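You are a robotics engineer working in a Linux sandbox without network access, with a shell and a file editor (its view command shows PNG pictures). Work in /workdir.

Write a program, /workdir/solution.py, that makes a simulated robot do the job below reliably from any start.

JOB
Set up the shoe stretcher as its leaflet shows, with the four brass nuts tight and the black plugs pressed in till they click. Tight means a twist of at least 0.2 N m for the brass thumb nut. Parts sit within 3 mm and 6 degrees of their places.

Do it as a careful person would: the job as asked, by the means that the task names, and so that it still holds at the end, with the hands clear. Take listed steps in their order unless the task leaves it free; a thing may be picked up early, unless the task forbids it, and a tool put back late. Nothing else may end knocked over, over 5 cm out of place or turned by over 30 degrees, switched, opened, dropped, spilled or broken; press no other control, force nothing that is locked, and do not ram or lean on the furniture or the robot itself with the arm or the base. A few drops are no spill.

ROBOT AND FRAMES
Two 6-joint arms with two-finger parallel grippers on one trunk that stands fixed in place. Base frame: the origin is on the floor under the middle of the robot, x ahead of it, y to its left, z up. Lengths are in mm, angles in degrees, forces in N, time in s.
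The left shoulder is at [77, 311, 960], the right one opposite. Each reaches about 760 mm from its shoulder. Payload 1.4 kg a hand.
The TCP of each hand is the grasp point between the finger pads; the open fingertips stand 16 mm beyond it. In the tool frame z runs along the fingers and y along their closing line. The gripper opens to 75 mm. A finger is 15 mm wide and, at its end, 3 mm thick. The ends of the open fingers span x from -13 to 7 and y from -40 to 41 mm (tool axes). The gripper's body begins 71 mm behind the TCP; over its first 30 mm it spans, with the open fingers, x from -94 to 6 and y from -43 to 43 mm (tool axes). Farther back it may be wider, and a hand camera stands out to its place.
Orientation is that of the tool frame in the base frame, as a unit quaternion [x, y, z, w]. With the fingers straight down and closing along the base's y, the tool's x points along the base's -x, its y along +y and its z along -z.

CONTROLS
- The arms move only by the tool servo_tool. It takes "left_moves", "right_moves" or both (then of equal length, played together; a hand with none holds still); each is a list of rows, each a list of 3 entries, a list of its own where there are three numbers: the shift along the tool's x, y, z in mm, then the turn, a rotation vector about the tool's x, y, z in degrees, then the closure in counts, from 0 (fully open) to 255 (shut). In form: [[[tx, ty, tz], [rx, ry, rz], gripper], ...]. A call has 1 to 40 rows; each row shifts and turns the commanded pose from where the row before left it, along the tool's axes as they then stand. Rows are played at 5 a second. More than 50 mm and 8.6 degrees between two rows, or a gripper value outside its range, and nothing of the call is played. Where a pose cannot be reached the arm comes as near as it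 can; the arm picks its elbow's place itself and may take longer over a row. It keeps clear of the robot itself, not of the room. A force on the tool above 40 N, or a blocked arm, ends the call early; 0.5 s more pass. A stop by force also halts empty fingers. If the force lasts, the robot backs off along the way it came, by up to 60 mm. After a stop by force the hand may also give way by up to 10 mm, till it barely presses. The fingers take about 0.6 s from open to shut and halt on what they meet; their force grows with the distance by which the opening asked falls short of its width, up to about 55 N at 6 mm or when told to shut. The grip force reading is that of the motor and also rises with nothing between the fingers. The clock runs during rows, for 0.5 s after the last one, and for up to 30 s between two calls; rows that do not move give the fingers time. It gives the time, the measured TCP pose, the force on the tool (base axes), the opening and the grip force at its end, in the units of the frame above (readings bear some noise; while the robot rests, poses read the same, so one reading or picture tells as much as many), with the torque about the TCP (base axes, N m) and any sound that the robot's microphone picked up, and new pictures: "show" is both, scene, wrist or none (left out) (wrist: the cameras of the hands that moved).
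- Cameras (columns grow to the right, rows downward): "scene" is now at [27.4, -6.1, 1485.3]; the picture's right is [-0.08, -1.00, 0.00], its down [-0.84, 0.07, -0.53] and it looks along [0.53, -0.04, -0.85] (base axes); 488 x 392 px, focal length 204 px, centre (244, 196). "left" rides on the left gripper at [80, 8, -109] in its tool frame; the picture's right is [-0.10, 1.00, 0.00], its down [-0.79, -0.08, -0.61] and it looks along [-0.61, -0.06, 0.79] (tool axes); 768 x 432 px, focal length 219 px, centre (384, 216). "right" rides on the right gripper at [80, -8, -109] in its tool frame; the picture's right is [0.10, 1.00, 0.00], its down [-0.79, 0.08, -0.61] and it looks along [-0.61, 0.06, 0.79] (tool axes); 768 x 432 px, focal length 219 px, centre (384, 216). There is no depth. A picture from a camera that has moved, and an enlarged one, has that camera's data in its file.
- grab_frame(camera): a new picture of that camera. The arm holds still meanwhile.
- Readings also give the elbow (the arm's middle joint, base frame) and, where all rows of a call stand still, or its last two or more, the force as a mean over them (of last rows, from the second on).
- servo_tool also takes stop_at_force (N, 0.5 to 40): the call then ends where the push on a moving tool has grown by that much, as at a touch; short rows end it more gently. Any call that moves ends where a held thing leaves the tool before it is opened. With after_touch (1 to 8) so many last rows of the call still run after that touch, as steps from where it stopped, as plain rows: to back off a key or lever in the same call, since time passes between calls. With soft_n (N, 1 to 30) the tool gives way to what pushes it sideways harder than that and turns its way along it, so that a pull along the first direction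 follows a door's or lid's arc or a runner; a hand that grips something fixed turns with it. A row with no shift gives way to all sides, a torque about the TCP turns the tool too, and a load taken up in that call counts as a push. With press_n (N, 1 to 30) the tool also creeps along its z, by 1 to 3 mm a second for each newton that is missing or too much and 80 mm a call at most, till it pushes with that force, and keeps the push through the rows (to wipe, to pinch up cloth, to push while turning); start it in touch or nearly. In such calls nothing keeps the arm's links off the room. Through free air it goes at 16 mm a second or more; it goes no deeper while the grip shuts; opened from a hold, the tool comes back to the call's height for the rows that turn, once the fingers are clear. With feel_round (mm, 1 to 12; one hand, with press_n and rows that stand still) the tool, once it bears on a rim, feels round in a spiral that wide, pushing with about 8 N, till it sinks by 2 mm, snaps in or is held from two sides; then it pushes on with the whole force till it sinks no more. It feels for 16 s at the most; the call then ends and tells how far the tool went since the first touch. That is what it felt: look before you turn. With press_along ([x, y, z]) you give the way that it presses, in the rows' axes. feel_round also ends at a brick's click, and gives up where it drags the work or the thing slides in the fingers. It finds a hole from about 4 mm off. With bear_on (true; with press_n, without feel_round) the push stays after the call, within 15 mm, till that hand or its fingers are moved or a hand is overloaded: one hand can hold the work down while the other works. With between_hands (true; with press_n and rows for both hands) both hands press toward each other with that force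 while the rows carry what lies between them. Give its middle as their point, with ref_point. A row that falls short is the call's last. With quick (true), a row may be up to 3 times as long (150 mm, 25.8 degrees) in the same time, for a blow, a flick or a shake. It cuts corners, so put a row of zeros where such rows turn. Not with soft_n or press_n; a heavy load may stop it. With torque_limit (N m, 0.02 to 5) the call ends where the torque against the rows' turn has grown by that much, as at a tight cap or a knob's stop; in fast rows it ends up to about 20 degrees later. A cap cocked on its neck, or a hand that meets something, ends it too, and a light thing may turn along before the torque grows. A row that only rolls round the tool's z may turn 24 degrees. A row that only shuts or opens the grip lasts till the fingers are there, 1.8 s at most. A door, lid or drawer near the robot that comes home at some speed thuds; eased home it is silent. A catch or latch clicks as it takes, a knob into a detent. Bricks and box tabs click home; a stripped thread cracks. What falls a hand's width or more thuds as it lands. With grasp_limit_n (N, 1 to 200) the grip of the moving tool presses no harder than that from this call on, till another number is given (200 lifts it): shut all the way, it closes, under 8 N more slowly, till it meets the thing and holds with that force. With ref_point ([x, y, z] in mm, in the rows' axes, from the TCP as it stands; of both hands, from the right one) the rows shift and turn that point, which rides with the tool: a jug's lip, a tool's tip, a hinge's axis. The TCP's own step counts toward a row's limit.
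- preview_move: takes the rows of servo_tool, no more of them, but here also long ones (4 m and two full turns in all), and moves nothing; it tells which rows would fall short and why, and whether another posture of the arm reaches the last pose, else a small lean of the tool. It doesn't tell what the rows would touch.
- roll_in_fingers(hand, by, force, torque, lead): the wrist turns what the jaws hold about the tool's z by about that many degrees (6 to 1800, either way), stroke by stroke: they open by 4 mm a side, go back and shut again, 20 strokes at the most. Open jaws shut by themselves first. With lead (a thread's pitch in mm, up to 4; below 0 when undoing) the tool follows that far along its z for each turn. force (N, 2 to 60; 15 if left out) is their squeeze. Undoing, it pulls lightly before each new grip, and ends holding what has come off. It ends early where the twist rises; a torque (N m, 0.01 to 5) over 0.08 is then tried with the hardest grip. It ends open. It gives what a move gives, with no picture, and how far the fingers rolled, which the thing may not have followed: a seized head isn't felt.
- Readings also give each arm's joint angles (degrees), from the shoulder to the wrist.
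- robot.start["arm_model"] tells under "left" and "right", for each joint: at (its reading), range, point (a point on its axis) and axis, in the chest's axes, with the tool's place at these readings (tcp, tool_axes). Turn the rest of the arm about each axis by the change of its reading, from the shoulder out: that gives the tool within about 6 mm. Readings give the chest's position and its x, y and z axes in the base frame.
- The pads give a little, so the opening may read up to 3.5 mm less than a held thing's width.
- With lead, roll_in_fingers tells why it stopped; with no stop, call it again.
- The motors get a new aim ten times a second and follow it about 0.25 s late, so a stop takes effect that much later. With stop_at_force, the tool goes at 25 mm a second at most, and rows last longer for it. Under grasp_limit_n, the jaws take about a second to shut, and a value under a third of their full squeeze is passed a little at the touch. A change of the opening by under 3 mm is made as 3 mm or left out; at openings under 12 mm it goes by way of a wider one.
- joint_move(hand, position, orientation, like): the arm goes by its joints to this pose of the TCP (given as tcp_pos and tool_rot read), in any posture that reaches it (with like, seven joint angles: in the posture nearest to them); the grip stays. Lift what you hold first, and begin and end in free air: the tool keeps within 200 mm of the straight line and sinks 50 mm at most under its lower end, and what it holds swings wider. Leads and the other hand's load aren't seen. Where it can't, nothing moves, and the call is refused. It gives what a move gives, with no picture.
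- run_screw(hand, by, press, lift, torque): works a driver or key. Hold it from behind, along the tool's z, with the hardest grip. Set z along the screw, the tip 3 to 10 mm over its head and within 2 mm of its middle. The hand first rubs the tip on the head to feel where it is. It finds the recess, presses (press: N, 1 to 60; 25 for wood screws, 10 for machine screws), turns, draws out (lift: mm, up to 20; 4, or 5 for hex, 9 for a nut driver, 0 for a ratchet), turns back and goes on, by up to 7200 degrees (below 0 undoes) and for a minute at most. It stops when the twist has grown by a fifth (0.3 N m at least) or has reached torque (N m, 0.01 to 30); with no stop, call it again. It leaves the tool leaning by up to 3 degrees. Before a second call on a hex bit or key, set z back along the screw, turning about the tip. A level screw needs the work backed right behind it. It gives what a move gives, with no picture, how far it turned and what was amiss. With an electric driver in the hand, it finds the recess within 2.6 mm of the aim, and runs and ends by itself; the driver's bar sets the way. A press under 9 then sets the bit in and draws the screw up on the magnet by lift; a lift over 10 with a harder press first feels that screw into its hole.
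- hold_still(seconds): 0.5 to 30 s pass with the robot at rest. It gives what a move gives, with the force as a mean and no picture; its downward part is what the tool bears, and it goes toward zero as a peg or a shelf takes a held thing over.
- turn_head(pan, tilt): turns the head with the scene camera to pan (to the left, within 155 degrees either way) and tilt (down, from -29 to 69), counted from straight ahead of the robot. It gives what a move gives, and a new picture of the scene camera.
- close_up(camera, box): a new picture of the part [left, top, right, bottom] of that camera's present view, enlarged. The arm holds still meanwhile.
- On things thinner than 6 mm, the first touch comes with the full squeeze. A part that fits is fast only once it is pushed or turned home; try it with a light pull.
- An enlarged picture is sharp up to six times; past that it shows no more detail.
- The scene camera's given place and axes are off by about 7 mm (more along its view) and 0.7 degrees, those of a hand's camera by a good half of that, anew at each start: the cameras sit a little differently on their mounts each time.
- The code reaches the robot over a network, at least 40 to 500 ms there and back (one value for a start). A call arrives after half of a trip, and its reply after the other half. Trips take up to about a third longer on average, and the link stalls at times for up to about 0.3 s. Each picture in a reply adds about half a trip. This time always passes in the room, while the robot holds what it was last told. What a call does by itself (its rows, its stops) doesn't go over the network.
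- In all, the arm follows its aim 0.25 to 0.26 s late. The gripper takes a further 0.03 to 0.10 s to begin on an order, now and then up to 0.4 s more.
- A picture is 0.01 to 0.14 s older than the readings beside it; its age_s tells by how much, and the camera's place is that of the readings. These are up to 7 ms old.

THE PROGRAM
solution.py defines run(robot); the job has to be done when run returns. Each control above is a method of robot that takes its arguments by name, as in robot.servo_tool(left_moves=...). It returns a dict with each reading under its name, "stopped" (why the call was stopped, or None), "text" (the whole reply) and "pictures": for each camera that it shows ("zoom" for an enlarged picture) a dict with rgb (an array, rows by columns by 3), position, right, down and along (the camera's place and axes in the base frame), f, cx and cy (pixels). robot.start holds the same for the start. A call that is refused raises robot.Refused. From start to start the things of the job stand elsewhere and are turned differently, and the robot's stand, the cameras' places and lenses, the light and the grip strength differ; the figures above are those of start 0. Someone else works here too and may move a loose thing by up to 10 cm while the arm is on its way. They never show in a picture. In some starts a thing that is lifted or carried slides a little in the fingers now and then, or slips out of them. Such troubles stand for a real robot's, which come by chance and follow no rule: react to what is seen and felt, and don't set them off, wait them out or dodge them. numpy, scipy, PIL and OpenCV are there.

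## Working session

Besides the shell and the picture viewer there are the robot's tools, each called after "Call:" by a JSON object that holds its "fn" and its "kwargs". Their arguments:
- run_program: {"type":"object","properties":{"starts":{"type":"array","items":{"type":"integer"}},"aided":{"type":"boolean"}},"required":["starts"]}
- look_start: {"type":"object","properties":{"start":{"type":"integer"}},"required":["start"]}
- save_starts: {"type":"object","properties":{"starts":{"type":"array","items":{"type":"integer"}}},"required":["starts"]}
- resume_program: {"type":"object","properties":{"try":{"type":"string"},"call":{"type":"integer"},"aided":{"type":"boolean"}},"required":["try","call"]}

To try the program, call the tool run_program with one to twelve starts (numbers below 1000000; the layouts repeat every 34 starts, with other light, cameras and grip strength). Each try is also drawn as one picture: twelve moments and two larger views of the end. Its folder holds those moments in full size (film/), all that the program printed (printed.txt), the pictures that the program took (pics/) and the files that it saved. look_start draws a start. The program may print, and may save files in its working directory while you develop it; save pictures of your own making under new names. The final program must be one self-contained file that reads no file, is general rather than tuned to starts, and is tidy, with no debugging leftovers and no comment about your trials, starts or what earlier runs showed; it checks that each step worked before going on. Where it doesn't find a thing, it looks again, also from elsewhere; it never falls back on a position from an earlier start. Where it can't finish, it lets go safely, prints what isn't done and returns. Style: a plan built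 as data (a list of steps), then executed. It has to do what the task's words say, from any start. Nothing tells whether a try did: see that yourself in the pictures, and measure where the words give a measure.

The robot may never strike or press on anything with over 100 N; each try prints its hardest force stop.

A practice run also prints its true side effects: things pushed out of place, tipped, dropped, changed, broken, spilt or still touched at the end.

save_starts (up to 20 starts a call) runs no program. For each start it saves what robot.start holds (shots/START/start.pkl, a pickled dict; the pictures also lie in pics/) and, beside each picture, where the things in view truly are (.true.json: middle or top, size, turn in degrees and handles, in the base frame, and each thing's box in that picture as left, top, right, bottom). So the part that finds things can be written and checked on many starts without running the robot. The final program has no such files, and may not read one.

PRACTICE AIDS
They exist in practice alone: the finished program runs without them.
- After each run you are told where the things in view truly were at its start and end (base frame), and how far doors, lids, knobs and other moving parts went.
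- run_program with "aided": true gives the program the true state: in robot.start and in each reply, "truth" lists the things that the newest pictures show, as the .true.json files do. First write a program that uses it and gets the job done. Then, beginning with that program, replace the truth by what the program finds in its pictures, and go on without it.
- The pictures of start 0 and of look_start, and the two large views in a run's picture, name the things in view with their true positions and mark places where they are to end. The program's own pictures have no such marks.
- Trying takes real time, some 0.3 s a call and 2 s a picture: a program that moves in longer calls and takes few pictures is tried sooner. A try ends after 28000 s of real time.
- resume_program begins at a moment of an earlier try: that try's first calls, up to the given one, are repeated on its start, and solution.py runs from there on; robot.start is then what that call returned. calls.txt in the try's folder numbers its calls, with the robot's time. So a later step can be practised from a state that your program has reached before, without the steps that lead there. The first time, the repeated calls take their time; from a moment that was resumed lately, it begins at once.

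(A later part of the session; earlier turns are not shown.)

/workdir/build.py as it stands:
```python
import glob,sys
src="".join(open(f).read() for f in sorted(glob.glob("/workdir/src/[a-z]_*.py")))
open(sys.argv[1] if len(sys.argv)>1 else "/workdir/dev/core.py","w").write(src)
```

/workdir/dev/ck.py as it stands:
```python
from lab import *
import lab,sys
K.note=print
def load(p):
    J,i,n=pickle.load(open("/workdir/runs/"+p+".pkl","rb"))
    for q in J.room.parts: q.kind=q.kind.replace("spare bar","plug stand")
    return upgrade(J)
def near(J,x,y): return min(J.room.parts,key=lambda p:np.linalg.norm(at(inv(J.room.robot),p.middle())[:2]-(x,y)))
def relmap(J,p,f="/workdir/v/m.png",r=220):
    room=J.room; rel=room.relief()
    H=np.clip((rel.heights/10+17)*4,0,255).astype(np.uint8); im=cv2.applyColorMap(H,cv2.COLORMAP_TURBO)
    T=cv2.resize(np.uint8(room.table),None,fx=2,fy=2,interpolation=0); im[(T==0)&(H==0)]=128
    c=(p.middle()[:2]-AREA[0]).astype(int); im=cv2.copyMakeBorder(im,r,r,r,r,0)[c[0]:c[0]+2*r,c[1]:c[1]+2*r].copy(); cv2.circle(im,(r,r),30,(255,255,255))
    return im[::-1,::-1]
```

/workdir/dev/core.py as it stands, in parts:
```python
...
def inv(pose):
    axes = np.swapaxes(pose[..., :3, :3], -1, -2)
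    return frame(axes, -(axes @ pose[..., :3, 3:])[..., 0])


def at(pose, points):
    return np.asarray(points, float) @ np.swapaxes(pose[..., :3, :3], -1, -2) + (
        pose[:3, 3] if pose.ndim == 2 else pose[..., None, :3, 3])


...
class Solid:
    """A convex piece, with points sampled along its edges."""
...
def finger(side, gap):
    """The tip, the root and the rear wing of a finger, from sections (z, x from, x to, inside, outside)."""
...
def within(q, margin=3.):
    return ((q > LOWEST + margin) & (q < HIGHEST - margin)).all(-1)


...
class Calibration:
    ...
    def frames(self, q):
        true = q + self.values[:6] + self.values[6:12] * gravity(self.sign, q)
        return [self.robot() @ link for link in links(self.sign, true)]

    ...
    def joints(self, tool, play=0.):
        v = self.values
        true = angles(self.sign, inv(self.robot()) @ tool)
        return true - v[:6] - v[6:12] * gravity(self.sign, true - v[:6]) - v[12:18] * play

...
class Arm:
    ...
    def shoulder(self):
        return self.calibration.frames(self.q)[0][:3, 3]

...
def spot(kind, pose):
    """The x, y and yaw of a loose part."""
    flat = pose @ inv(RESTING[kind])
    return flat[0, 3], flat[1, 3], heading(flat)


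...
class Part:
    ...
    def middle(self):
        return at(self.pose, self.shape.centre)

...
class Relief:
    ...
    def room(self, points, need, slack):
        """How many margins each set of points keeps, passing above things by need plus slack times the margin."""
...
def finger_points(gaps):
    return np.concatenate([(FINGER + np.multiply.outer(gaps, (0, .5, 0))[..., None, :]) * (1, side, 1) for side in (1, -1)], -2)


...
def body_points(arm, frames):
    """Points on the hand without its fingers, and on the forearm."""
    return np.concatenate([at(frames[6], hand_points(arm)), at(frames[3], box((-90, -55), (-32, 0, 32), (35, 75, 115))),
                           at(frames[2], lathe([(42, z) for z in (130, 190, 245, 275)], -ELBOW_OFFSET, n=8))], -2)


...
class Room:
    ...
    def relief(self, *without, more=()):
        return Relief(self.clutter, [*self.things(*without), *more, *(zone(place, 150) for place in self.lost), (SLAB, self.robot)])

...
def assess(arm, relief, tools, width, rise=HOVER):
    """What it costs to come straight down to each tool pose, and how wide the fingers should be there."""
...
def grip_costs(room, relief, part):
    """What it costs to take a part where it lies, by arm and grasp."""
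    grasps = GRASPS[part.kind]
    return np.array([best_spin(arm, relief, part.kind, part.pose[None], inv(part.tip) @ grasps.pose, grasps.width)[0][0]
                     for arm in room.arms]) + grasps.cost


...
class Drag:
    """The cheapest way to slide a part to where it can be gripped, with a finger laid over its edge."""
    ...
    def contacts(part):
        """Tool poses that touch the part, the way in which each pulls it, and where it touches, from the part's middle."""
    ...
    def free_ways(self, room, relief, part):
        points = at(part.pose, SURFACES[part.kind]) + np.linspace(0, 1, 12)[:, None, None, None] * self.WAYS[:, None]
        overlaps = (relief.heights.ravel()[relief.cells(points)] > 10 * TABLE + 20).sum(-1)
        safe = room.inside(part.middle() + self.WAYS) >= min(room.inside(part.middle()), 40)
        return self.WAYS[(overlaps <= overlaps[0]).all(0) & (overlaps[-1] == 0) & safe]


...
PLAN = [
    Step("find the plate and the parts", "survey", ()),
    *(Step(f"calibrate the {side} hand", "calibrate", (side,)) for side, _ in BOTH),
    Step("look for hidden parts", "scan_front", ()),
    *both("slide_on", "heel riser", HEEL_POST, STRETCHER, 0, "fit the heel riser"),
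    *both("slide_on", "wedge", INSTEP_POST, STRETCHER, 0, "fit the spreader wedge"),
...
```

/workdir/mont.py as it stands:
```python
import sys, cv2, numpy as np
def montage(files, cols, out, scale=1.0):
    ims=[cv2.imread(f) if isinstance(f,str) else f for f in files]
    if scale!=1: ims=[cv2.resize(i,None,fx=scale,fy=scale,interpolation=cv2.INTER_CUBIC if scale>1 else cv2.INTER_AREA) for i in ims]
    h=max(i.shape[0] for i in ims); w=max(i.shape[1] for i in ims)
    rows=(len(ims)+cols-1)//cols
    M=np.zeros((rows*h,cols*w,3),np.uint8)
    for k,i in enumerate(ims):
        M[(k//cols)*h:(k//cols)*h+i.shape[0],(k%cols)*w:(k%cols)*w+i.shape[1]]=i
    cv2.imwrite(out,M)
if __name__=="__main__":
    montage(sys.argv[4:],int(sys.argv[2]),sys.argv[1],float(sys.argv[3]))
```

```bash
cd /workdir/dev; python3 ../build.py; cat > t21.py <<'E'
from ck import *
J=load("055_start1/ck/s6"); room=J.room
p=near(J,761,-217); print(p.kind,spot(p.kind,p.pose),at(inv(room.robot),p.middle()))
for q in room.parts:
    if np.linalg.norm(q.middle()-p.middle())<220: print("  ",q.kind,np.array(spot(q.kind,q.pose)),at(inv(room.robot),q.middle()))
cv2.imwrite("/workdir/v/m.png",cv2.resize(relmap(J,p),None,fx=2,fy=2))
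seat=PLAN[7].arguments[1]
rel=room.relief(p)
print(grip_costs(room,rel,p).min(1))
d=Drag(room,rel,p); print(d.cost)
print("shoulders",[a.shoulder() for a in J.arms], [np.linalg.norm((a.shoulder()-p.middle())[:2]) for a in J.arms])
tools,pulls,levers=Drag.contacts(p)
for a in J.arms:
    q=a.calibration.joints(tools); print(a.name,np.isfinite(q).all(1).sum(),within(q).sum(),np.isfinite(assess(a,rel,tools,Drag.SHUT,25)[0]).sum())
print(len(d.free_ways(room,rel,p)))
E
python3 t21.py
```

```text
wedge (np.float64(237.47966375530896), np.float64(-248.08076481247883), np.float64(172.62632482430618)) [ 750.6 -234.5  753. ]
   instep block [ 209.2 -324.9  114.9] [ 722.1 -311.2  750. ]
   wedge [ 237.5 -248.1  172.6] [ 750.6 -234.5  753. ]
   right inner toe [  77.4 -158.8  -10.7] [ 590.7 -144.7  753. ]
   plug [ 267.3 -406.4   44.2] [ 781.4 -391.5  749. ]
[inf inf]
inf
shoulders [array([-475. ,  268.1,  204.3]), array([-492.1, -333.2,  203.2])] [np.float64(879.7764042575836), np.float64(734.5180809540838)]
left 0 0 0
right 1 0 0
73
```

View /workdir/v/m.png

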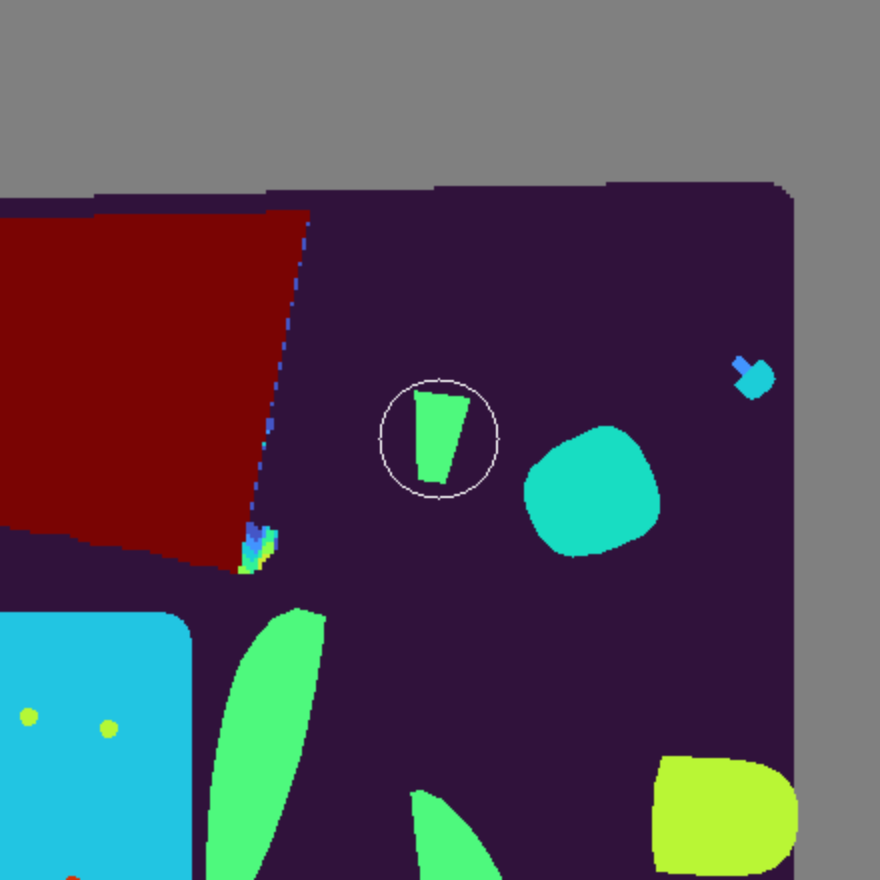

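```bash
cd /workdir; sed -n '/STEP 19/,/STEP 20/p' runs/055_start3/notes.txt | cut -c1-200 | head -90
```

```text
474 STEP 19 press the outer plug till it clicks (right stretcher) True clock 1040 cpu 0
474 CHECKPOINT s19
474 route nut right 3.77 None True
477 rival [0.]
477 loose nut 0.00 0.00 0.00 0.00 [ 0. -0. -0.]
479 rival [159.7]
479 loose nut 1.00 1.00 7.47 0.00 [ 2.   0.7 -0. ]
479 route nut right 3.97 None True
481 sink [-0.2 -1.2 -0.5] [0. 0. 0.]
482 sink [-0.6 -1.9  4.9] [-0.2 -0.6 -0.3]
484 sink [-0.2 -0.9  4.5] [-0.6 -1.3  1.2]
486 sink [-0.  -0.3  4.2] [-0.7 -1.5  2.4]
488 sink [0.8 1.  4.1] [-0.7 -1.6  3.6]
490 sink [-0.7 -1.2  4.3] [-0.4 -1.4  4.8]
492 sink [0.9 1.1 3.6] [-0.7 -1.7  6. ]
494 sink [0.8 1.  3.6] [-0.4 -1.4  7. ]
496 sink [0.7 0.8 3.5] [-0.1 -1.2  7. ]
496 TROUBLE move the nuts that the blocks would shut in the hand did not get to its place
496 route nut left 4.00 None True
500 rival [0.]
500 loose nut 0.00 0.00 0.00 0.00 [-0.  0.  0.]
502 rival [159.7]
502 loose nut 1.00 1.00 7.47 0.00 [-1.  -0.7 -0. ]
502 route nut left 4.00 None True
504 sink [ 0.6  0.  -2.5] [0. 0. 0.]
505 sink [ 0.6 -0.4  3.7] [ 0.3 -0.  -1.4]
507 sink [0.2 0.  3.9] [ 0.5 -0.2 -0.1]
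509    ! servo_tool stopped in row 4 (left hand): the force on the tool passed its limit at 40 N (the readings are from after the stop); the commanded pose is now the measured one
511 TROUBLE move the nuts that the blocks would shut in stopped in row 4 (left hand): the force on the tool passed its limit at 40 N (the readings are from after the stop); the commanded pose is now t
511 route nut left 6.50 None True
514 rival [0.]
514 loose nut 0.00 0.00 0.00 0.00 [0. 0. 0.]
516 rival [159.7]
516 loose nut 1.00 1.00 7.47 0.00 [-2.6  1.1 -0. ]
516 route nut left 4.60 None True
518 sink [1.6 0.  0. ] [0. 0. 0.]
519    + {'left hand out of reach, approached as far as the arm can': "row 2 (row 2: the arm would meet the robot's body; short by 5.0 mm and 0.0 degrees)"}
521 sink [ 1.4  0.1 13. ] [0.8 0.4 0. ]
523    + {'left hand out of reach, approached as far as the arm can': "row 1 (row 1: the arm would meet the robot's body; short by 18.0 mm and 2.0 degrees)"}
525 sink [-0.9  2.  13.6] [1.2 0.7 1.4]
527    + {'left hand out of reach, approached as far as the arm can': "row 1 (row 1: the arm would meet the robot's body; short by 4.0 mm and 0.0 degrees)"}
529 sink [-1.  -1.4  9.7] [0.7 1.1 2.6]
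531 sink [-0.6  0.2 -2.2] [0.6 0.6 3.8]
533 sink [-0.7  0.1 -1.8] [0.4 0.6 3.2]
534 touched 26.50
535 gripped 25.40 27.00
536 set down 0.29 0.52 [204. 398.   0.]
538 laid [-0.3 -1.1  2.4  0.1 -0.2  0. ] [0.7 0.2 2.1]
540 STEP 20 move the nuts that the blocks would shut in True clock 1186 cpu 18
```

```bash
cd /workdir; sed -n '/STEP 19/,/STEP 20/p' runs/055_start7/notes.txt | cut -c1-200 | head -60; echo; sed -n '/STEP 23/,/STEP 24/p' runs/055_start17/notes.txt | cut -c1-200 | head -40
```

```text
570 STEP 19 press the outer plug till it clicks (right stretcher) True clock 1147 cpu 0
570 CHECKPOINT s19
570 route nut right 2.32 None True
573 rival [0.]
573 loose nut 0.00 0.00 0.00 0.00 [0. 0. 0.]
575 rival [159.7]
575 loose nut 1.00 1.00 7.47 0.00 [0.3 0.  0. ]
575 route nut right 2.37 None True
577 sink [-0.3 -2.1  2.2] [0. 0. 0.]
578 sink [0.7 1.8 0.8] [-0.2 -1.2  1.2]
580 sink [-2.1 -2.2  1.1] [ 0.1 -0.5  1.5]
582 sink [1.3 2.  0.6] [-0.6 -1.2  1.8]
584 sink [-0.  -0.6 -2.3] [-0.2 -0.6  2. ]
586 sink [-0.8 -0.3  0.4] [-0.2 -0.8  1.3]
587 touched 26.50
588 gripped 25.80 27.00
589 set down 0.28 0.48 [  72. -232.    0.]
591 laid [-2.2  4.2  3.6 -0.7 -0.4 -0.1] [-0.4  1.3  4. ]
593 route nut left 3.27 None True
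597 rival [0.]
597 loose nut 0.00 0.00 0.00 0.00 [-0.  0.  0.]
599 rival [159.7]
599 loose nut 1.00 1.00 7.47 0.00 [ 1.6 -1.8  0. ]
599 route nut left 3.17 None True
601 sink [ 3.  -1.  -1.5] [0. 0. 0.]
602 sink [0.9 0.8 0.4] [ 1.7 -0.6 -0.9]
603 touched 26.00
604 gripped 25.30 27.00
605 set down 0.24 0.44 [-52. 224.   0.]
608 laid [-0.7 -3.   3.   0.7 -0.2 -0.2] [-1.2 -0.3  8.1]
610 route nut left 2.63 None True
613 rival [0.]
613 loose nut 0.00 0.00 0.00 0.00 [-0.  0.  0.]
615 rival [159.8]
615 loose nut 1.00 1.00 7.47 0.00 [ 1.3 -0.8  0. ]
615 route nut left 3.17 None True
618 sink [ 2.8  0.8 -2.3] [0. 0. 0.]
619 sink [2.8 0.1 0.3] [ 1.6 -0.1 -1.3]
621 sink [ 0.9 -0.2 -3.1] [ 2.6 -0.4 -1.2]
623 sink [-0.4 -1.1  0.6] [ 2.8 -0.5 -2.1]
624 touched 0.00
625 gripped 0.00 27.00
627 TROUBLE move the nuts that the blocks would shut in the nut was missed
627 STEP 20 move the nuts that the blocks would shut in True clock 1300 cpu 21

690 STEP 23 fit the heel block (left stretcher) True clock 1583 cpu 2
690 CHECKPOINT s23
690 route heel block left 11.49 None False
694 rival [148.4]
694 loose heel block 1.00 1.00 6.05 0.00 [-0.6 -1.7 -0.5]
694 route heel block left 11.43 None False
696 sink [ 1.1 -0.8 -0.8] [0. 0. 0.]
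697 sink [ 0.7 -0.8 -1.3] [ 0.2  0.7 -0.4]
698 gripped 0.00 62.19
699    + {'left hand out of reach, approached as far as the arm can': "row 1 (row 1: the arm can't take that pose from this posture; short by 0.0 mm and 4.0 degrees)"}
702 TROUBLE fit the heel block (right stretcher) the heel block was missed
702 route heel block left 12.26 None False
705 rival [4.6]
705 loose heel block 0.03 0.00 0.18 0.00 [ 2.  -4.4  6.9]
707 rival [8.6]
707 loose heel block 0.06 0.00 0.35 0.00 [ 4.9 -0.4  2.7]
708 round [(1.99, 0, array([33.5,  5. ,  0. ]))]
709 rival [148.]
709 loose heel block 1.00 1.00 6.00 0.00 [-0.3  0.1 -0.1]
709 route heel block left 13.46 [-100.    0.    0.] None
712 rival [144.4]
712 loose heel block 1.00 1.00 5.55 0.00 [-1.1  0.9 -0.1]
712 route heel block left 13.44 [-100.    0.    0.] None
715 sink [-1.5  0.2  0.4] [0. 0. 0.]
716 drag from [-1.  -1.1 -2.7] [-7.2  0.   3.2]
717 dragged None [-99.6   3.7   1. ] [7.7 0.6 0.3]
718 route heel block left 4.83 None True
721 rival [143.7]
721 loose heel block 1.00 1.00 5.46 0.00 [ 4.   3.2 -3.5]
721 route heel block left 7.16 None False
724 sink [0.2 0.1 1.2] [0. 0. 0.]
725 sink [-0.2 -1.5  1.3] [-0.1  0.1  0.7]
726 gripped 58.10 60.09
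728 held heel block 0.97 1.00 [-1.6  0.9 -0.1  0.2 -0.6 -0.7]
728 held heel block 0.97 1.00 [-1.6  0.9 -0.1  0.2 -0.6 -0.7]
728 fit cost 1.41
728 set down 0.28 3.55 [-20. 212.   0.]
730 laid [-0.9  2.7  2.5 -0.3  0.2 -0.5] [0.1 1.1 4. ]
732 route heel block left 0.76 None True
735 rival [147.8]
```

```bash
cd /workdir/dev; cat > t22.py <<'E'
from ck import *
import sys
run,ckn,a,b=sys.argv[1],sys.argv[2],int(sys.argv[3]),int(sys.argv[4])
J=load(f"{run}/ck/{ckn}"); room=J.room
L=pickle.load(open(f"/workdir/runs/{run}/log.pkl","rb"))
for l in L:
    if a<=l["n"]<=b and l["call"]=="servo_tool":
        for arm in J.arms:
            if arm.name+"_moves" in l["kw"]:
                q=l["q"][arm.name]; fr=arm.calibration.frames(q); T=inv(room.robot)@fr[6]
                pts=at(inv(room.robot),np.concatenate([body_points(arm,fr),at(fr[6],finger_points(l[arm.name+"_finger_gap"]))]))
                d=np.maximum(pts[:,0]-SLAB_FRONT,np.maximum(pts[:,2]-SLAB_TOP,797-pts[:,2])); k=d.argmin()
                print(l["n"],arm.name,T[:3,3],"z",T[:3,2]*100,"x",T[:3,0]*100,"F",np.array(l[arm.name+"_force"]),"slab %.1f"%d[k],pts[k],at(inv(T),pts[k]),"gap",l[arm.name+"_finger_gap"])
print(at(inv(J.arms[0].calibration.base)@room.robot,[(SLAB_FRONT,-300,SLAB_TOP),(SLAB_FRONT,300,SLAB_TOP)]))
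E
python3 t22.py 055_start3 s19 479 535
```

```text
480 right [199.6 -62.4 802.6] z [-16.9   2.9 -98.5] x [-97.   17.3  17.1] F [0.  0.1 1.9] slab 25.4 [187.4 -84.8 790.9] [  6.  -24.3  13. ] gap 42.1
481 right [199.1 -62.  777.9] z [-17.2   2.8 -98.5] x [-96.9  17.3  17.4] F [ 0.5 -0.5  3. ] slab 26.0 [188.  -86.8 775.1] [  6.  -26.3   4. ] gap 42.1
482 right [198.6 -62.6 767.7] z [-17.6   2.4 -98.4] x [-96.9  17.4  17.8] F [ 0.3 -1.7 10.3] slab 23.8 [127.4 -71.1 881.8] [ 87.7 -21.6 -99.9] gap 42.1
483 right [200.9 -60.3 777.3] z [-17.2   2.8 -98.5] x [-96.9  17.4  17.4] F [ 1.   0.2 -4.2] slab 27.8 [189.8 -85.1 774.4] [  6.  -26.3   4. ] gap 42.1
484 right [199.2 -61.7 767.3] z [-17.4   2.6 -98.4] x [-96.9  17.3  17.6] F [-0.2 -1.9 12. ] slab 23.2 [127.8 -70.4 881.2] [ 87.7 -21.6 -99.9] gap 42.1
485 right [200.5 -60.7 776.2] z [-17.3   2.6 -98.5] x [-96.9  17.3  17.5] F [ 0.4 -0.5 -5. ] slab 27.4 [189.4 -85.5 773.4] [  6.  -26.4   4. ] gap 42.1
486 right [199.5 -61.2 767. ] z [-17.5   2.4 -98.4] x [-96.9  17.2  17.6] F [-0.4 -2.6 12.4] slab 23.0 [128.2 -69.9 881. ] [ 87.7 -21.6 -99.9] gap 42.1
487 right [200.8 -60.1 774.8] z [-17.4   2.5 -98.4] x [-96.9  17.2  17.6] F [ 0.5  0.1 -4.1] slab 27.7 [189.7 -84.9 772. ] [  6.  -26.4   4. ] gap 42.1
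488 right [200.6 -60.1 766.9] z [-17.4   2.5 -98.4] x [-96.9  17.2  17.6] F [ 0.4 -1.2 13.4] slab 22.8 [129.2 -68.8 880.8] [ 87.7 -21.6 -99.9] gap 42.1
489 right [198.9 -62.2 773.6] z [-17.3   2.4 -98.5] x [-96.9  17.2  17.5] F [ 3.3  3.  -3.5] slab 26.1 [187.8 -87.  770.9] [  6.  -26.3   4. ] gap 42.1
490 right [198.7 -61.9 767.2] z [-17.5   2.4 -98.4] x [-96.9  17.2  17.7] F [-1.  -2.8 14.6] slab 23.1 [127.4 -70.6 881.1] [ 87.7 -21.6 -99.9] gap 42.1
491 right [199.3 -61.3 772.4] z [-17.3   2.6 -98.5] x [-96.9  17.2  17.5] F [ 0.6  0.1 -3.8] slab 26.5 [188.5 -86.5 771.7] [  6.  -26.7   1.9] gap 42.1
492 right [200.9 -59.7 766.5] z [-16.8   3.1 -98.5] x [-97.   17.1  17.1] F [-0.8 -2.2 14.9] slab 21.9 [128.8 -69.1 879.9] [ 87.7 -21.6 -99.9] gap 42.1
493 right [199.7 -60.9 770.8] z [-17.3   2.8 -98.5] x [-96.9  17.3  17.5] F [ 0.3 -0.6 -3.8] slab 26.6 [128.2 -69.8 884.6] [ 87.7 -21.6 -99.9] gap 42.1
494 right [200.6 -59.6 766.5] z [-17.    3.2 -98.5] x [-97.   17.2  17.3] F [ 0.2 -2.  15.1] slab 22.0 [128.7 -69.  880. ] [ 87.7 -21.6 -99.9] gap 42.1
495 right [199.8 -60.9 772.1] z [-17.2   3.  -98.5] x [-96.9  17.3  17.5] F [-0.5  0.3 -3.1] slab 27.0 [189.  -86.  771.3] [  6.  -26.7   1.9] gap 42.1
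496 right [200.2 -59.9 766.5] z [-17.    3.2 -98.5] x [-97.   17.2  17.3] F [-0.6 -2.3 15.7] slab 22.0 [128.3 -69.4 880. ] [ 87.7 -21.6 -99.9] gap 42.1
497 left [ 170.4  487.6 1009.2] z [  7.1   9.9 -99.3] x [-48.1 -86.8 -12.1] F [0.9 0.8 1.2] slab 134.4 [148.6 496.3 992.4] [ 5.  23.5 16. ] gap 42.5
498 right [ 164.8 -480.4 1013.7] z [  6.3 -13.6 -98.9] x [-52.2  84.  -14.9] F [ 0.1 -0.9 -2.8] slab 138.7 [ 183.  -466.1  996.7] [ 5.  23.2 16. ] gap 42.1
499 left [197.2 -63.  801.5] z [-17.    2.6 -98.5] x [-96.9  17.8  17.2] F [ 0.1 -0.5  2.3] slab 22.8 [184.8 -85.6 789.8] [  6.  -24.5  13. ] gap 42.5
501 left [240.3 -40.1 858.3] z [-21.8 -13.4 -96.7] x [-84.2 -47.6  25.6] F [ 3.9 -4.5 -0.9] slab 58.4 [220.4 -23.5 847.1] [ 6.  24.5 13. ] gap 42.5
503 left [199.2 -61.9 801. ] z [-16.9   3.1 -98.5] x [-97.   17.3  17.2] F [0.9 0.1 1.9] slab 24.9 [186.9 -84.5 789.2] [  6.  -24.5  13. ] gap 42.5
504 left [198.5 -61.9 775.7] z [-17.    2.8 -98.5] x [-97.   17.4  17.2] F [0.7 0.1 1.9] slab 25.3 [187.3 -86.9 772.9] [  6.  -26.5   4. ] gap 42.5
505 left [198.4 -62.4 766.3] z [-16.9   2.7 -98.5] x [-97.   17.5  17.1] F [ 2.2 -0.1  8.7] slab 21.6 [134.1 -28.4 879.6] [ 87.7  21.6 -99.9] gap 42.1
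506 left [198.3 -60.5 777.1] z [-17.1   3.1 -98.5] x [-96.9  17.3  17.4] F [-0.4  0.4 -2.5] slab 25.2 [187.2 -85.4 774.2] [  6.  -26.5   4. ] gap 42.5
507 left [198.1 -61.9 766.5] z [-17.    2.9 -98.5] x [-96.9  17.5  17.3] F [1.4 0.7 7.9] slab 22.0 [133.9 -28.2 880. ] [ 87.7  21.6 -99.9] gap 42.1
508 left [197.7 -59.8 775.8] z [-17.3   3.7 -98.4] x [-96.9  17.5  17.7] F [ 1.   0.1 -3.7] slab 24.5 [186.5 -84.7 772.8] [  6.  -26.6   4. ] gap 42.5
509 left [198.1 -60.2 767.7] z [-17.2   3.3 -98.5] x [-96.9  17.3  17.5] F [-0.1 -0.2  0.5] slab 23.5 [134.  -27.  881.5] [ 87.7  21.6 -99.9] gap 42.5
512 left [198.6 -59.9 768. ] z [-17.2   3.3 -98.5] x [-97.   17.2  17.5] F [ 0.2  0.2 -0.4] slab 23.7 [134.5 -26.8 881.7] [ 87.7  21.6 -99.9] gap 35.5
513 left [198.1 -60.4 797.6] z [ -8.8  -1.3 -99.6] x [-98.1 -17.5   8.8] F [ 0.7 -0.8  1.7] slab 25.4 [187.4 -40.9 785.2] [ 6. 21. 13.] gap 35.5
515 left [248.1 -60.8 857.7] z [-26.    0.4 -96.6] x [-96.6  -0.4  26. ] F [-5.9  7.2 -0.3] slab 76.9 [238.9 -39.8 846.8] [ 6. 21. 13.] gap 35.5
517 left [193.5 -61.2 800.7] z [-15.3  -8.2 -98.5] x [-84.9 -49.9  17.4] F [ 0.6 -0.1  2. ] slab 13.3 [175.3 -23.6 857.3] [  6.5  42.  -56. ] gap 35.5
518 left [193.6 -62.2 778.1] z [-14.5  -8.6 -98.6] x [-85.2 -49.5  16.9] F [1.3 0.1 2.6] slab 13.1 [175.1 -24.3 834.4] [  6.5  42.  -56. ] gap 35.5
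519 left [193.4 -62.3 775.4] z [-14.7  -8.6 -98.5] x [-85.2 -49.5  17. ] F [1.5 0.1 3.4] slab 13.0 [175.  -24.4 831.7] [  6.5  42.  -56. ] gap 35.5
522 left [191.1 -62.  777.5] z [-15.4  -8.  -98.5] x [-85.1 -49.6  17.3] F [ 1.1  0.5 -2.9] slab 11.1 [173.1 -24.4 834.1] [  6.5  42.  -56. ] gap 35.5
523 left [190.5 -62.5 776.9] z [-15.4  -8.2 -98.5] x [-85.2 -49.4  17.5] F [ 0.6 -0.3  0. ] slab 10.6 [172.6 -24.7 833.4] [  6.5  42.  -56. ] gap 35.5
526 left [191.7 -64.2 776.2] z [-15.   -8.9 -98.5] x [-85.2 -49.3  17.5] F [-3.2  4.8  1.8] slab 11.5 [173.5 -26.1 832.4] [  6.5  42.  -56. ] gap 35.5
527 left [191.7 -64.8 772.3] z [-15.   -9.  -98.5] x [-85.3 -49.2  17.5] F [0.1 0.  2.3] slab 11.5 [173.5 -26.6 828.4] [  6.5  42.  -56. ] gap 35.5
530 left [192.4 -61.9 775.2] z [-15.5  -8.2 -98.4] x [-85.  -49.7  17.5] F [-0.3 -0.4 -4.2] slab 12.4 [174.4 -24.2 831.7] [  6.5  42.  -56. ] gap 35.5
531 left [191.1 -63.3 760.5] z [-15.4  -8.4 -98.5] x [-85.2 -49.4  17.5] F [ 1.  -0.6  2.5] slab 11.2 [173.2 -25.4 817. ] [  6.5  42.  -56. ] gap 35.5
532 left [193.1 -63.4 780.3] z [-15.1  -8.7 -98.5] x [-85.2 -49.4  17.4] F [-1.1 -0.4 -3.5] slab 12.9 [174.9 -25.4 836.6] [  6.5  42.  -56. ] gap 35.5
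533 left [192.6 -62.9 761. ] z [-15.3  -8.4 -98.5] x [-85.1 -49.5  17.5] F [ 0.  -1.   1.7] slab 12.6 [174.6 -25.1 817.4] [  6.5  42.  -56. ] gap 35.5
534 left [192.8 -62.8 760.8] z [-15.3  -8.5 -98.5] x [-85.1 -49.6  17.5] F [-0.3 -0.4  3.5] slab 12.7 [174.7 -25.  817.2] [  6.5  42.  -56. ] gap 26.5
535 left [192.8 -62.9 760.8] z [-15.4  -8.6 -98.4] x [-85.  -49.6  17.7] F [ 0.  -0.9  4.7] slab 12.8 [174.8 -25.  817.2] [  6.5  42.  -56. ] gap 25.4
[[ 174.  -299.4  858. ]
 [ 171.8  300.6  858. ]]
```

```bash
cd /workdir/dev; python3 t22.py 055_start7 s19 615 627; grep -n "nut" ../runs/055_start7/notes.txt | sed -n '/STEP 24/,$p' | grep -v "stroke\|held" | head -40; cat pic.py
```

```text
616 left [238.8 -88.  857.5] z [-22.2 -12.7 -96.7] x [-83.5 -48.7  25.6] F [ 3.3 -5.3  0.2] slab 57.7 [219.7 -73.3 846.5] [ 6.  22.3 13. ] gap 38.2
617 left [ 198.8 -107.7  800.1] z [-16.    6.7 -98.5] x [-92.8  32.9  17.4] F [0.5 1.  2.6] slab 21.6 [ 183.6 -125.9  788.1] [  6.  -22.3  13. ] gap 38.2
618 left [ 197.4 -109.5  775.9] z [-16.3   6.5 -98.4] x [-92.7  33.1  17.5] F [1.7 0.5 3.2] slab 21.7 [ 183.7 -131.6  779.1] [  6.  -25.4  -2.4] gap 38.2
619 left [ 197.1 -110.2  762.9] z [-16.2   6.3 -98.5] x [-92.7  33.2  17.3] F [0.6 0.9 2.6] slab 18.6 [139.2 -67.  876.6] [ 87.7  21.6 -99.9] gap 38.2
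620 left [ 196.1 -110.9  781.2] z [-15.9   5.4 -98.6] x [-92.7  33.6  16.8] F [ 3.4 -7.2 -1.4] slab 19.6 [ 181.6 -131.6  778.4] [  6.  -24.4   4. ] gap 38.2
621 left [ 195.2 -109.8  759.5] z [-16.5   6.4 -98.4] x [-92.6  33.4  17.7] F [ 0.5 -0.7  1.6] slab 15.5 [137.7 -66.6 873.5] [ 87.7  21.6 -99.9] gap 38.2
622 left [ 195.2 -109.8  782.9] z [-16.2   5.6 -98.5] x [-92.6  33.5  17.1] F [ 3.5 -6.4 -1.9] slab 18.7 [ 180.7 -130.5  780.1] [  6.  -24.4   4. ] gap 38.2
623 left [ 193.7 -110.2  763.1] z [-16.4   6.4 -98.4] x [-92.5  33.6  17.6] F [0.8 0.4 2.7] slab 19.0 [136.3 -66.7 877. ] [ 87.7  21.6 -99.9] gap 38.2
624 left [ 192.3 -108.7  759.3] z [-16.8   7.  -98.3] x [-92.4  33.6  18.2] F [-0.8  4.1  1.6] slab 15.7 [135.4 -65.8 873.7] [ 87.7  21.6 -99.9] gap 0.0
625 left [ 192.1 -108.7  759.1] z [-16.8   7.  -98.3] x [-92.4  33.6  18.2] F [-0.6  3.5  1.9] slab 15.5 [135.3 -65.8 873.5] [ 87.7  21.6 -99.9] gap 0.0
626 left [ 191.9 -108.5  759.1] z [-16.8   7.1 -98.3] x [-92.4  33.6  18.3] F [-1.6  4.6  2.3] slab 15.5 [135.1 -65.8 873.5] [ 87.7  21.6 -99.9] gap 38.1
627 left [ 192.4 -109.9  803.2] z [-16.6   6.7 -98.4] x [-92.6  33.2  17.9] F [ 0.8  2.  -1.9] slab 15.2 [ 177.2 -128.   791.3] [  6.  -22.3  13. ] gap 38.1
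[[ 172.1 -299.7  858. ]
 [ 170.8  300.3  858. ]]
import re,glob,sys
d=sys.argv[1]
fs=sorted(glob.glob(d+"/pics/*.png"),key=lambda f:int(f.split("/")[-1].split("_")[0]))
calls=[l.split() for l in open(d+"/calls.txt")]
pic=[int(c[0]) for c in calls if c[-1] in("close_up","grab_frame","turn_head") and c[0].isdigit()]
m=dict(zip(pic,fs[3:])); print(*[m[int(n)] for n in sys.argv[2:]])
```

```bash
cd /workdir; python3 mont.py v/m.png 2 1 $(python3 dev/pic.py runs/055_start3 479 502) $(python3 dev/pic.py runs/055_start7 613 615); grep -n "nut" runs/055_start7/notes.txt | sed -n '/STEP 20/,$p' | grep -v "stroke\|held" | head -50
```

```text
499:627 STEP 20 move the nuts that the blocks would shut in True clock 1300 cpu 21
585:728 in the way ['nut']
586:728 route nut right 1.10 None True
588:731 loose nut 0.00 0.00 0.00 0.00 [-0. -0. -0.]
590:733 loose nut 1.00 1.00 7.47 0.00 [-0.4  2.2 -0. ]
591:733 route nut right 1.15 None True
635:788 route nut left 0.40 None True
637:791 loose nut 1.00 1.00 7.61 0.00 [ 0.3  1.4 -0. ]
638:791 route nut left 0.40 None True
650:806 fitted nut 1.00 1.00 112.95 [ 0.1  0.1 -2.1 -0.1  0.3 -0. ]
651:806 STEP 25 slip a nut over the instep post (left stretcher) True clock 1733 cpu 5
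681:861 fitted nut 1.00 1.00 113.29 [ 0.5  0.2 -0.4 -0.4  0.6 -0. ]
682:861 STEP 26 tighten the instep nut (left stretcher) True clock 1959 cpu 1
684:861 route nut right 0.40 None True
686:865 loose nut 1.00 1.00 7.60 0.00 [-0.2 -0.2 -0. ]
687:865 route nut right 0.40 None True
701:884 fitted nut 0.99 0.93 111.65 [ 0.6 -0.3  1.5 -0.1  0.6  0. ]
702:884 STEP 27 slip a nut over the instep post (right stretcher) True clock 2010 cpu 5
732:940 fitted nut 0.97 0.87 110.17 [-0.2 -0.2  0.1 -0.2 -0.4  0. ]
733:940 STEP 28 tighten the instep nut (right stretcher) True clock 2245 cpu 1
735:940 route nut right 0.40 None True
737:944 loose nut 0.97 0.87 7.38 0.00 [-0.8 -0.2  0. ]
738:944 route nut right 0.40 None True
752:962 fitted nut 1.00 1.00 113.32 [ 0.4  0.3  0.5 -0.5  0.3  0. ]
753:962 STEP 29 slip a nut over the heel post (left stretcher) True clock 2291 cpu 4
785:1020 fitted nut 1.00 1.00 113.36 [ 0.6 -0.  -0.8 -0.1  0.5 -0. ]
786:1020 STEP 30 tighten the heel nut (left stretcher) True clock 2531 cpu 1
788:1020 route nut left 6.62 None True
790:1023 loose nut 0.13 0.13 0.22 0.00 [-1.9  1.7  0. ]
792:1025 loose nut 0.00 0.00 0.00 0.00 [ 0. -0.  0.]
795:1027 loose nut 1.00 1.00 7.62 0.00 [-0.  -0.1 -0. ]
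796:1027 route nut right 0.70 None True
798:1032 loose nut 1.00 1.00 7.64 0.00 [ 0.9  0.2 -0. ]
799:1032 route nut right 0.70 None True
815:1054 fitted nut 1.00 1.00 113.63 [ 0.6  0.3 -2.  -0.2  0.2  0. ]
816:1054 STEP 31 slip a nut over the heel post (right stretcher) True clock 2600 cpu 4
844:1108 fitted nut 0.99 0.94 111.74 [-0.5  0.3  0.1 -0.2 -0.7  0. ]
845:1108 STEP 32 tighten the heel nut (right stretcher) True clock 2836 cpu 1
```

View /workdir/v/m.png

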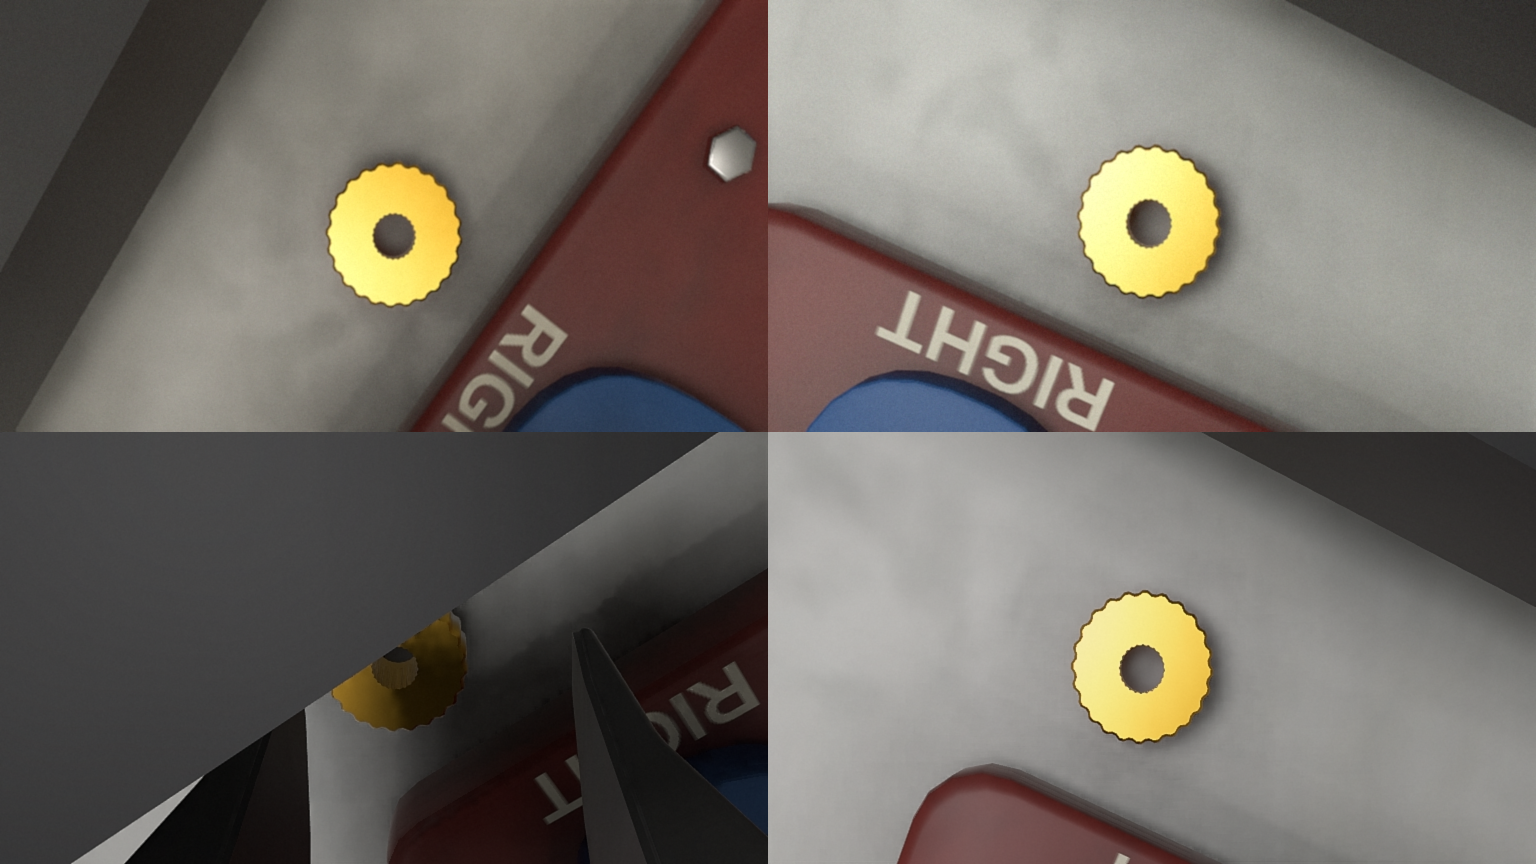

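```bash
cd /workdir/dev; cat > t23.py <<'E'
from ck import *
import sys
run,ckn,x,y=sys.argv[1],sys.argv[2],float(sys.argv[3]),float(sys.argv[4])
J=load(f"{run}/ck/{ckn}"); room=J.room; p=near(J,x,y); print(p.kind,p.middle())
L={l["n"]:l for l in pickle.load(open(f"/workdir/runs/{run}/log.pkl","rb"))}
for n in map(int,sys.argv[5:]):
    l=L[n]
    for arm in J.arms:
        if arm.name+"_moves" in l["kw"]:
            T=arm.calibration.frames(l["q"][arm.name])[6]; g=l[arm.name+"_finger_gap"]
            P=np.vstack([Solid(pc,step=.5).samples for s in (1,-1) for pc in finger(s,g)]); W=at(T,P)
            d=(np.c_[W,np.ones(len(W))]@PLATE.solids[0].planes.T).max(1); k=d.argmin()
            print(n,arm.name,T[:3,3],"plate %.1f"%d[k],W[k],P[k],"nut in tool",at(inv(T),p.middle()),"F",np.array(l[arm.name+"_force"]),np.array(l[arm.name+"_ft_torque"])*100)
E
python3 t23.py 055_start3 s19 190 -60 482 484 488 492 496 505 507 509 531 533; python3 t23.py 055_start7 s19 198 -110 618 619 620 621 622 623 624; grep -n "round\|rival" ../runs/055_start7/notes.txt | grep round; cat ../runs/055_start7/printed.txt
```

```text
nut [-175.   -48.7  -10. ]
482 right [-174.8  -49.6   10.7] plate 7.5 [-152.5  -26.6    7.3] [-18.2  26.6  -0. ] nut in tool [-3.3  0.9 20.5] F [ 0.3 -1.7 10.3] [-10. -62. -12.]
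484 right [-174.2  -48.7   10.3] plate 6.9 [-152.3  -25.7    6.7] [-17.8  26.5   0.4] nut in tool [-2.8 -0.1 20.2] F [-0.2 -1.9 12. ] [-14. -71. -11.]
488 right [-172.8  -47.1    9.9] plate 5.7 [-151.7  -24.1    5.6] [-17.2  26.4   1.1] nut in tool [-1.7 -1.8 19.9] F [ 0.4 -1.2 13.4] [-26. -78.  -8.]
492 right [-172.5  -46.7    9.5] plate 5.5 [-151.8  -23.7    5.2] [-16.9  26.3   1.4] nut in tool [-1.3 -2.4 19.5] F [-0.8 -2.2 14.9] [-26. -91. -12.]
496 right [-173.2  -46.9    9.5] plate 5.9 [-151.8  -23.9    5.8] [-17.5  26.4   0.7] nut in tool [-2.  -2.2 19.4] F [-0.6 -2.3 15.7] [ -30. -101.  -10.]
505 left [-175.   -49.4    9.3] plate 6.6 [-152.2  -26.4    6.4] [-18.5  26.6  -0.4] nut in tool [-3.2  0.7 19. ] F [ 2.2 -0.1  8.7] [-14. -37.   9.]
507 left [-175.3  -48.9    9.5] plate 6.9 [-152.2  -25.9    6.9] [-18.8  26.7  -0.7] nut in tool [-3.6  0.3 19.2] F [1.4 0.7 7.9] [-19. -44.   8.]
509 left [-175.3  -47.2   10.7] plate 7.9 [-152.6  -24.     7.9] [-18.5  26.8  -0.4] nut in tool [-4.2 -1.5 20.3] F [-0.1 -0.2  0.5] [ -9. -15.   8.]
531 left [-182.3  -50.3    3.5] plate 3.8 [-150.9  -60.2    3.7] [-21.8 -24.3  -4.1] nut in tool [-9.3 -2.4 12.1] F [ 1.  -0.6  2.5] [8. 6. 5.]
533 left [-180.8  -49.9    4. ] plate 3.2 [-150.8  -60.3    2.9] [-20.5 -24.1  -2.7] nut in tool [-7.9 -2.  12.8] F [ 0.  -1.   1.7] [4. 5. 3.]
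nut [-178.8  -95.1  -10. ]
618 left [-176.2  -96.3   18.9] plate 13.1 [-154.7  -78.    13. ] [-14.9  24.5   3.5] nut in tool [-2.3  0.1 28.9] F [1.7 0.5 3.2] [11. -4.  2.]
619 left [-176.5  -97.     5.9] plate 3.4 [-150.8  -79.5    3.3] [-18.5  25.1  -0.5] nut in tool [ 0.1  0.9 16.2] F [0.6 0.9 2.6] [12. -6. -2.]
620 left [-177.6  -97.7   24.2] plate 17.7 [-156.7  -79.3   17.6] [-14.2  24.4   4.2] nut in tool [-3.7  2.1 34.1] F [ 3.4 -7.2 -1.4] [ -5. -12.  -2.]
621 left [-178.5  -96.6    2.5] plate 1.9 [-150.2  -80.1    1.9] [-20.8  25.2  -2.9] nut in tool [-1.3  1.3 12.5] F [ 0.5 -0.7  1.6] [13. -3. -3.]
622 left [-178.4  -96.6   25.9] plate 19.5 [-157.5  -78.8   19.4] [-14.6  23.9   4. ] nut in tool [-5.3  1.4 35.5] F [ 3.5 -6.4 -1.9] [ -7. -10.  -1.]
623 left [-179.9  -97.     6.1] plate 5.5 [-151.6  -80.6    5.5] [-20.8  25.2  -2.9] nut in tool [-3.2  2.1 15.8] F [0.8 0.4 2.7] [10. -3. -4.]
624 left [-181.4  -95.5    2.3] plate 7.2 [-152.2  -98.4    7.2] [-27.    7.3  -9.9] nut in tool [-4.4  1.1 11.7] F [-0.8  4.1  1.6] [ 8. -4.  1.]
793:1026 round [(1.85, 0, array([ 22.1, -81.5,   0. ]))]
move the nuts that the blocks would shut in: the nut was missed
DONE
```

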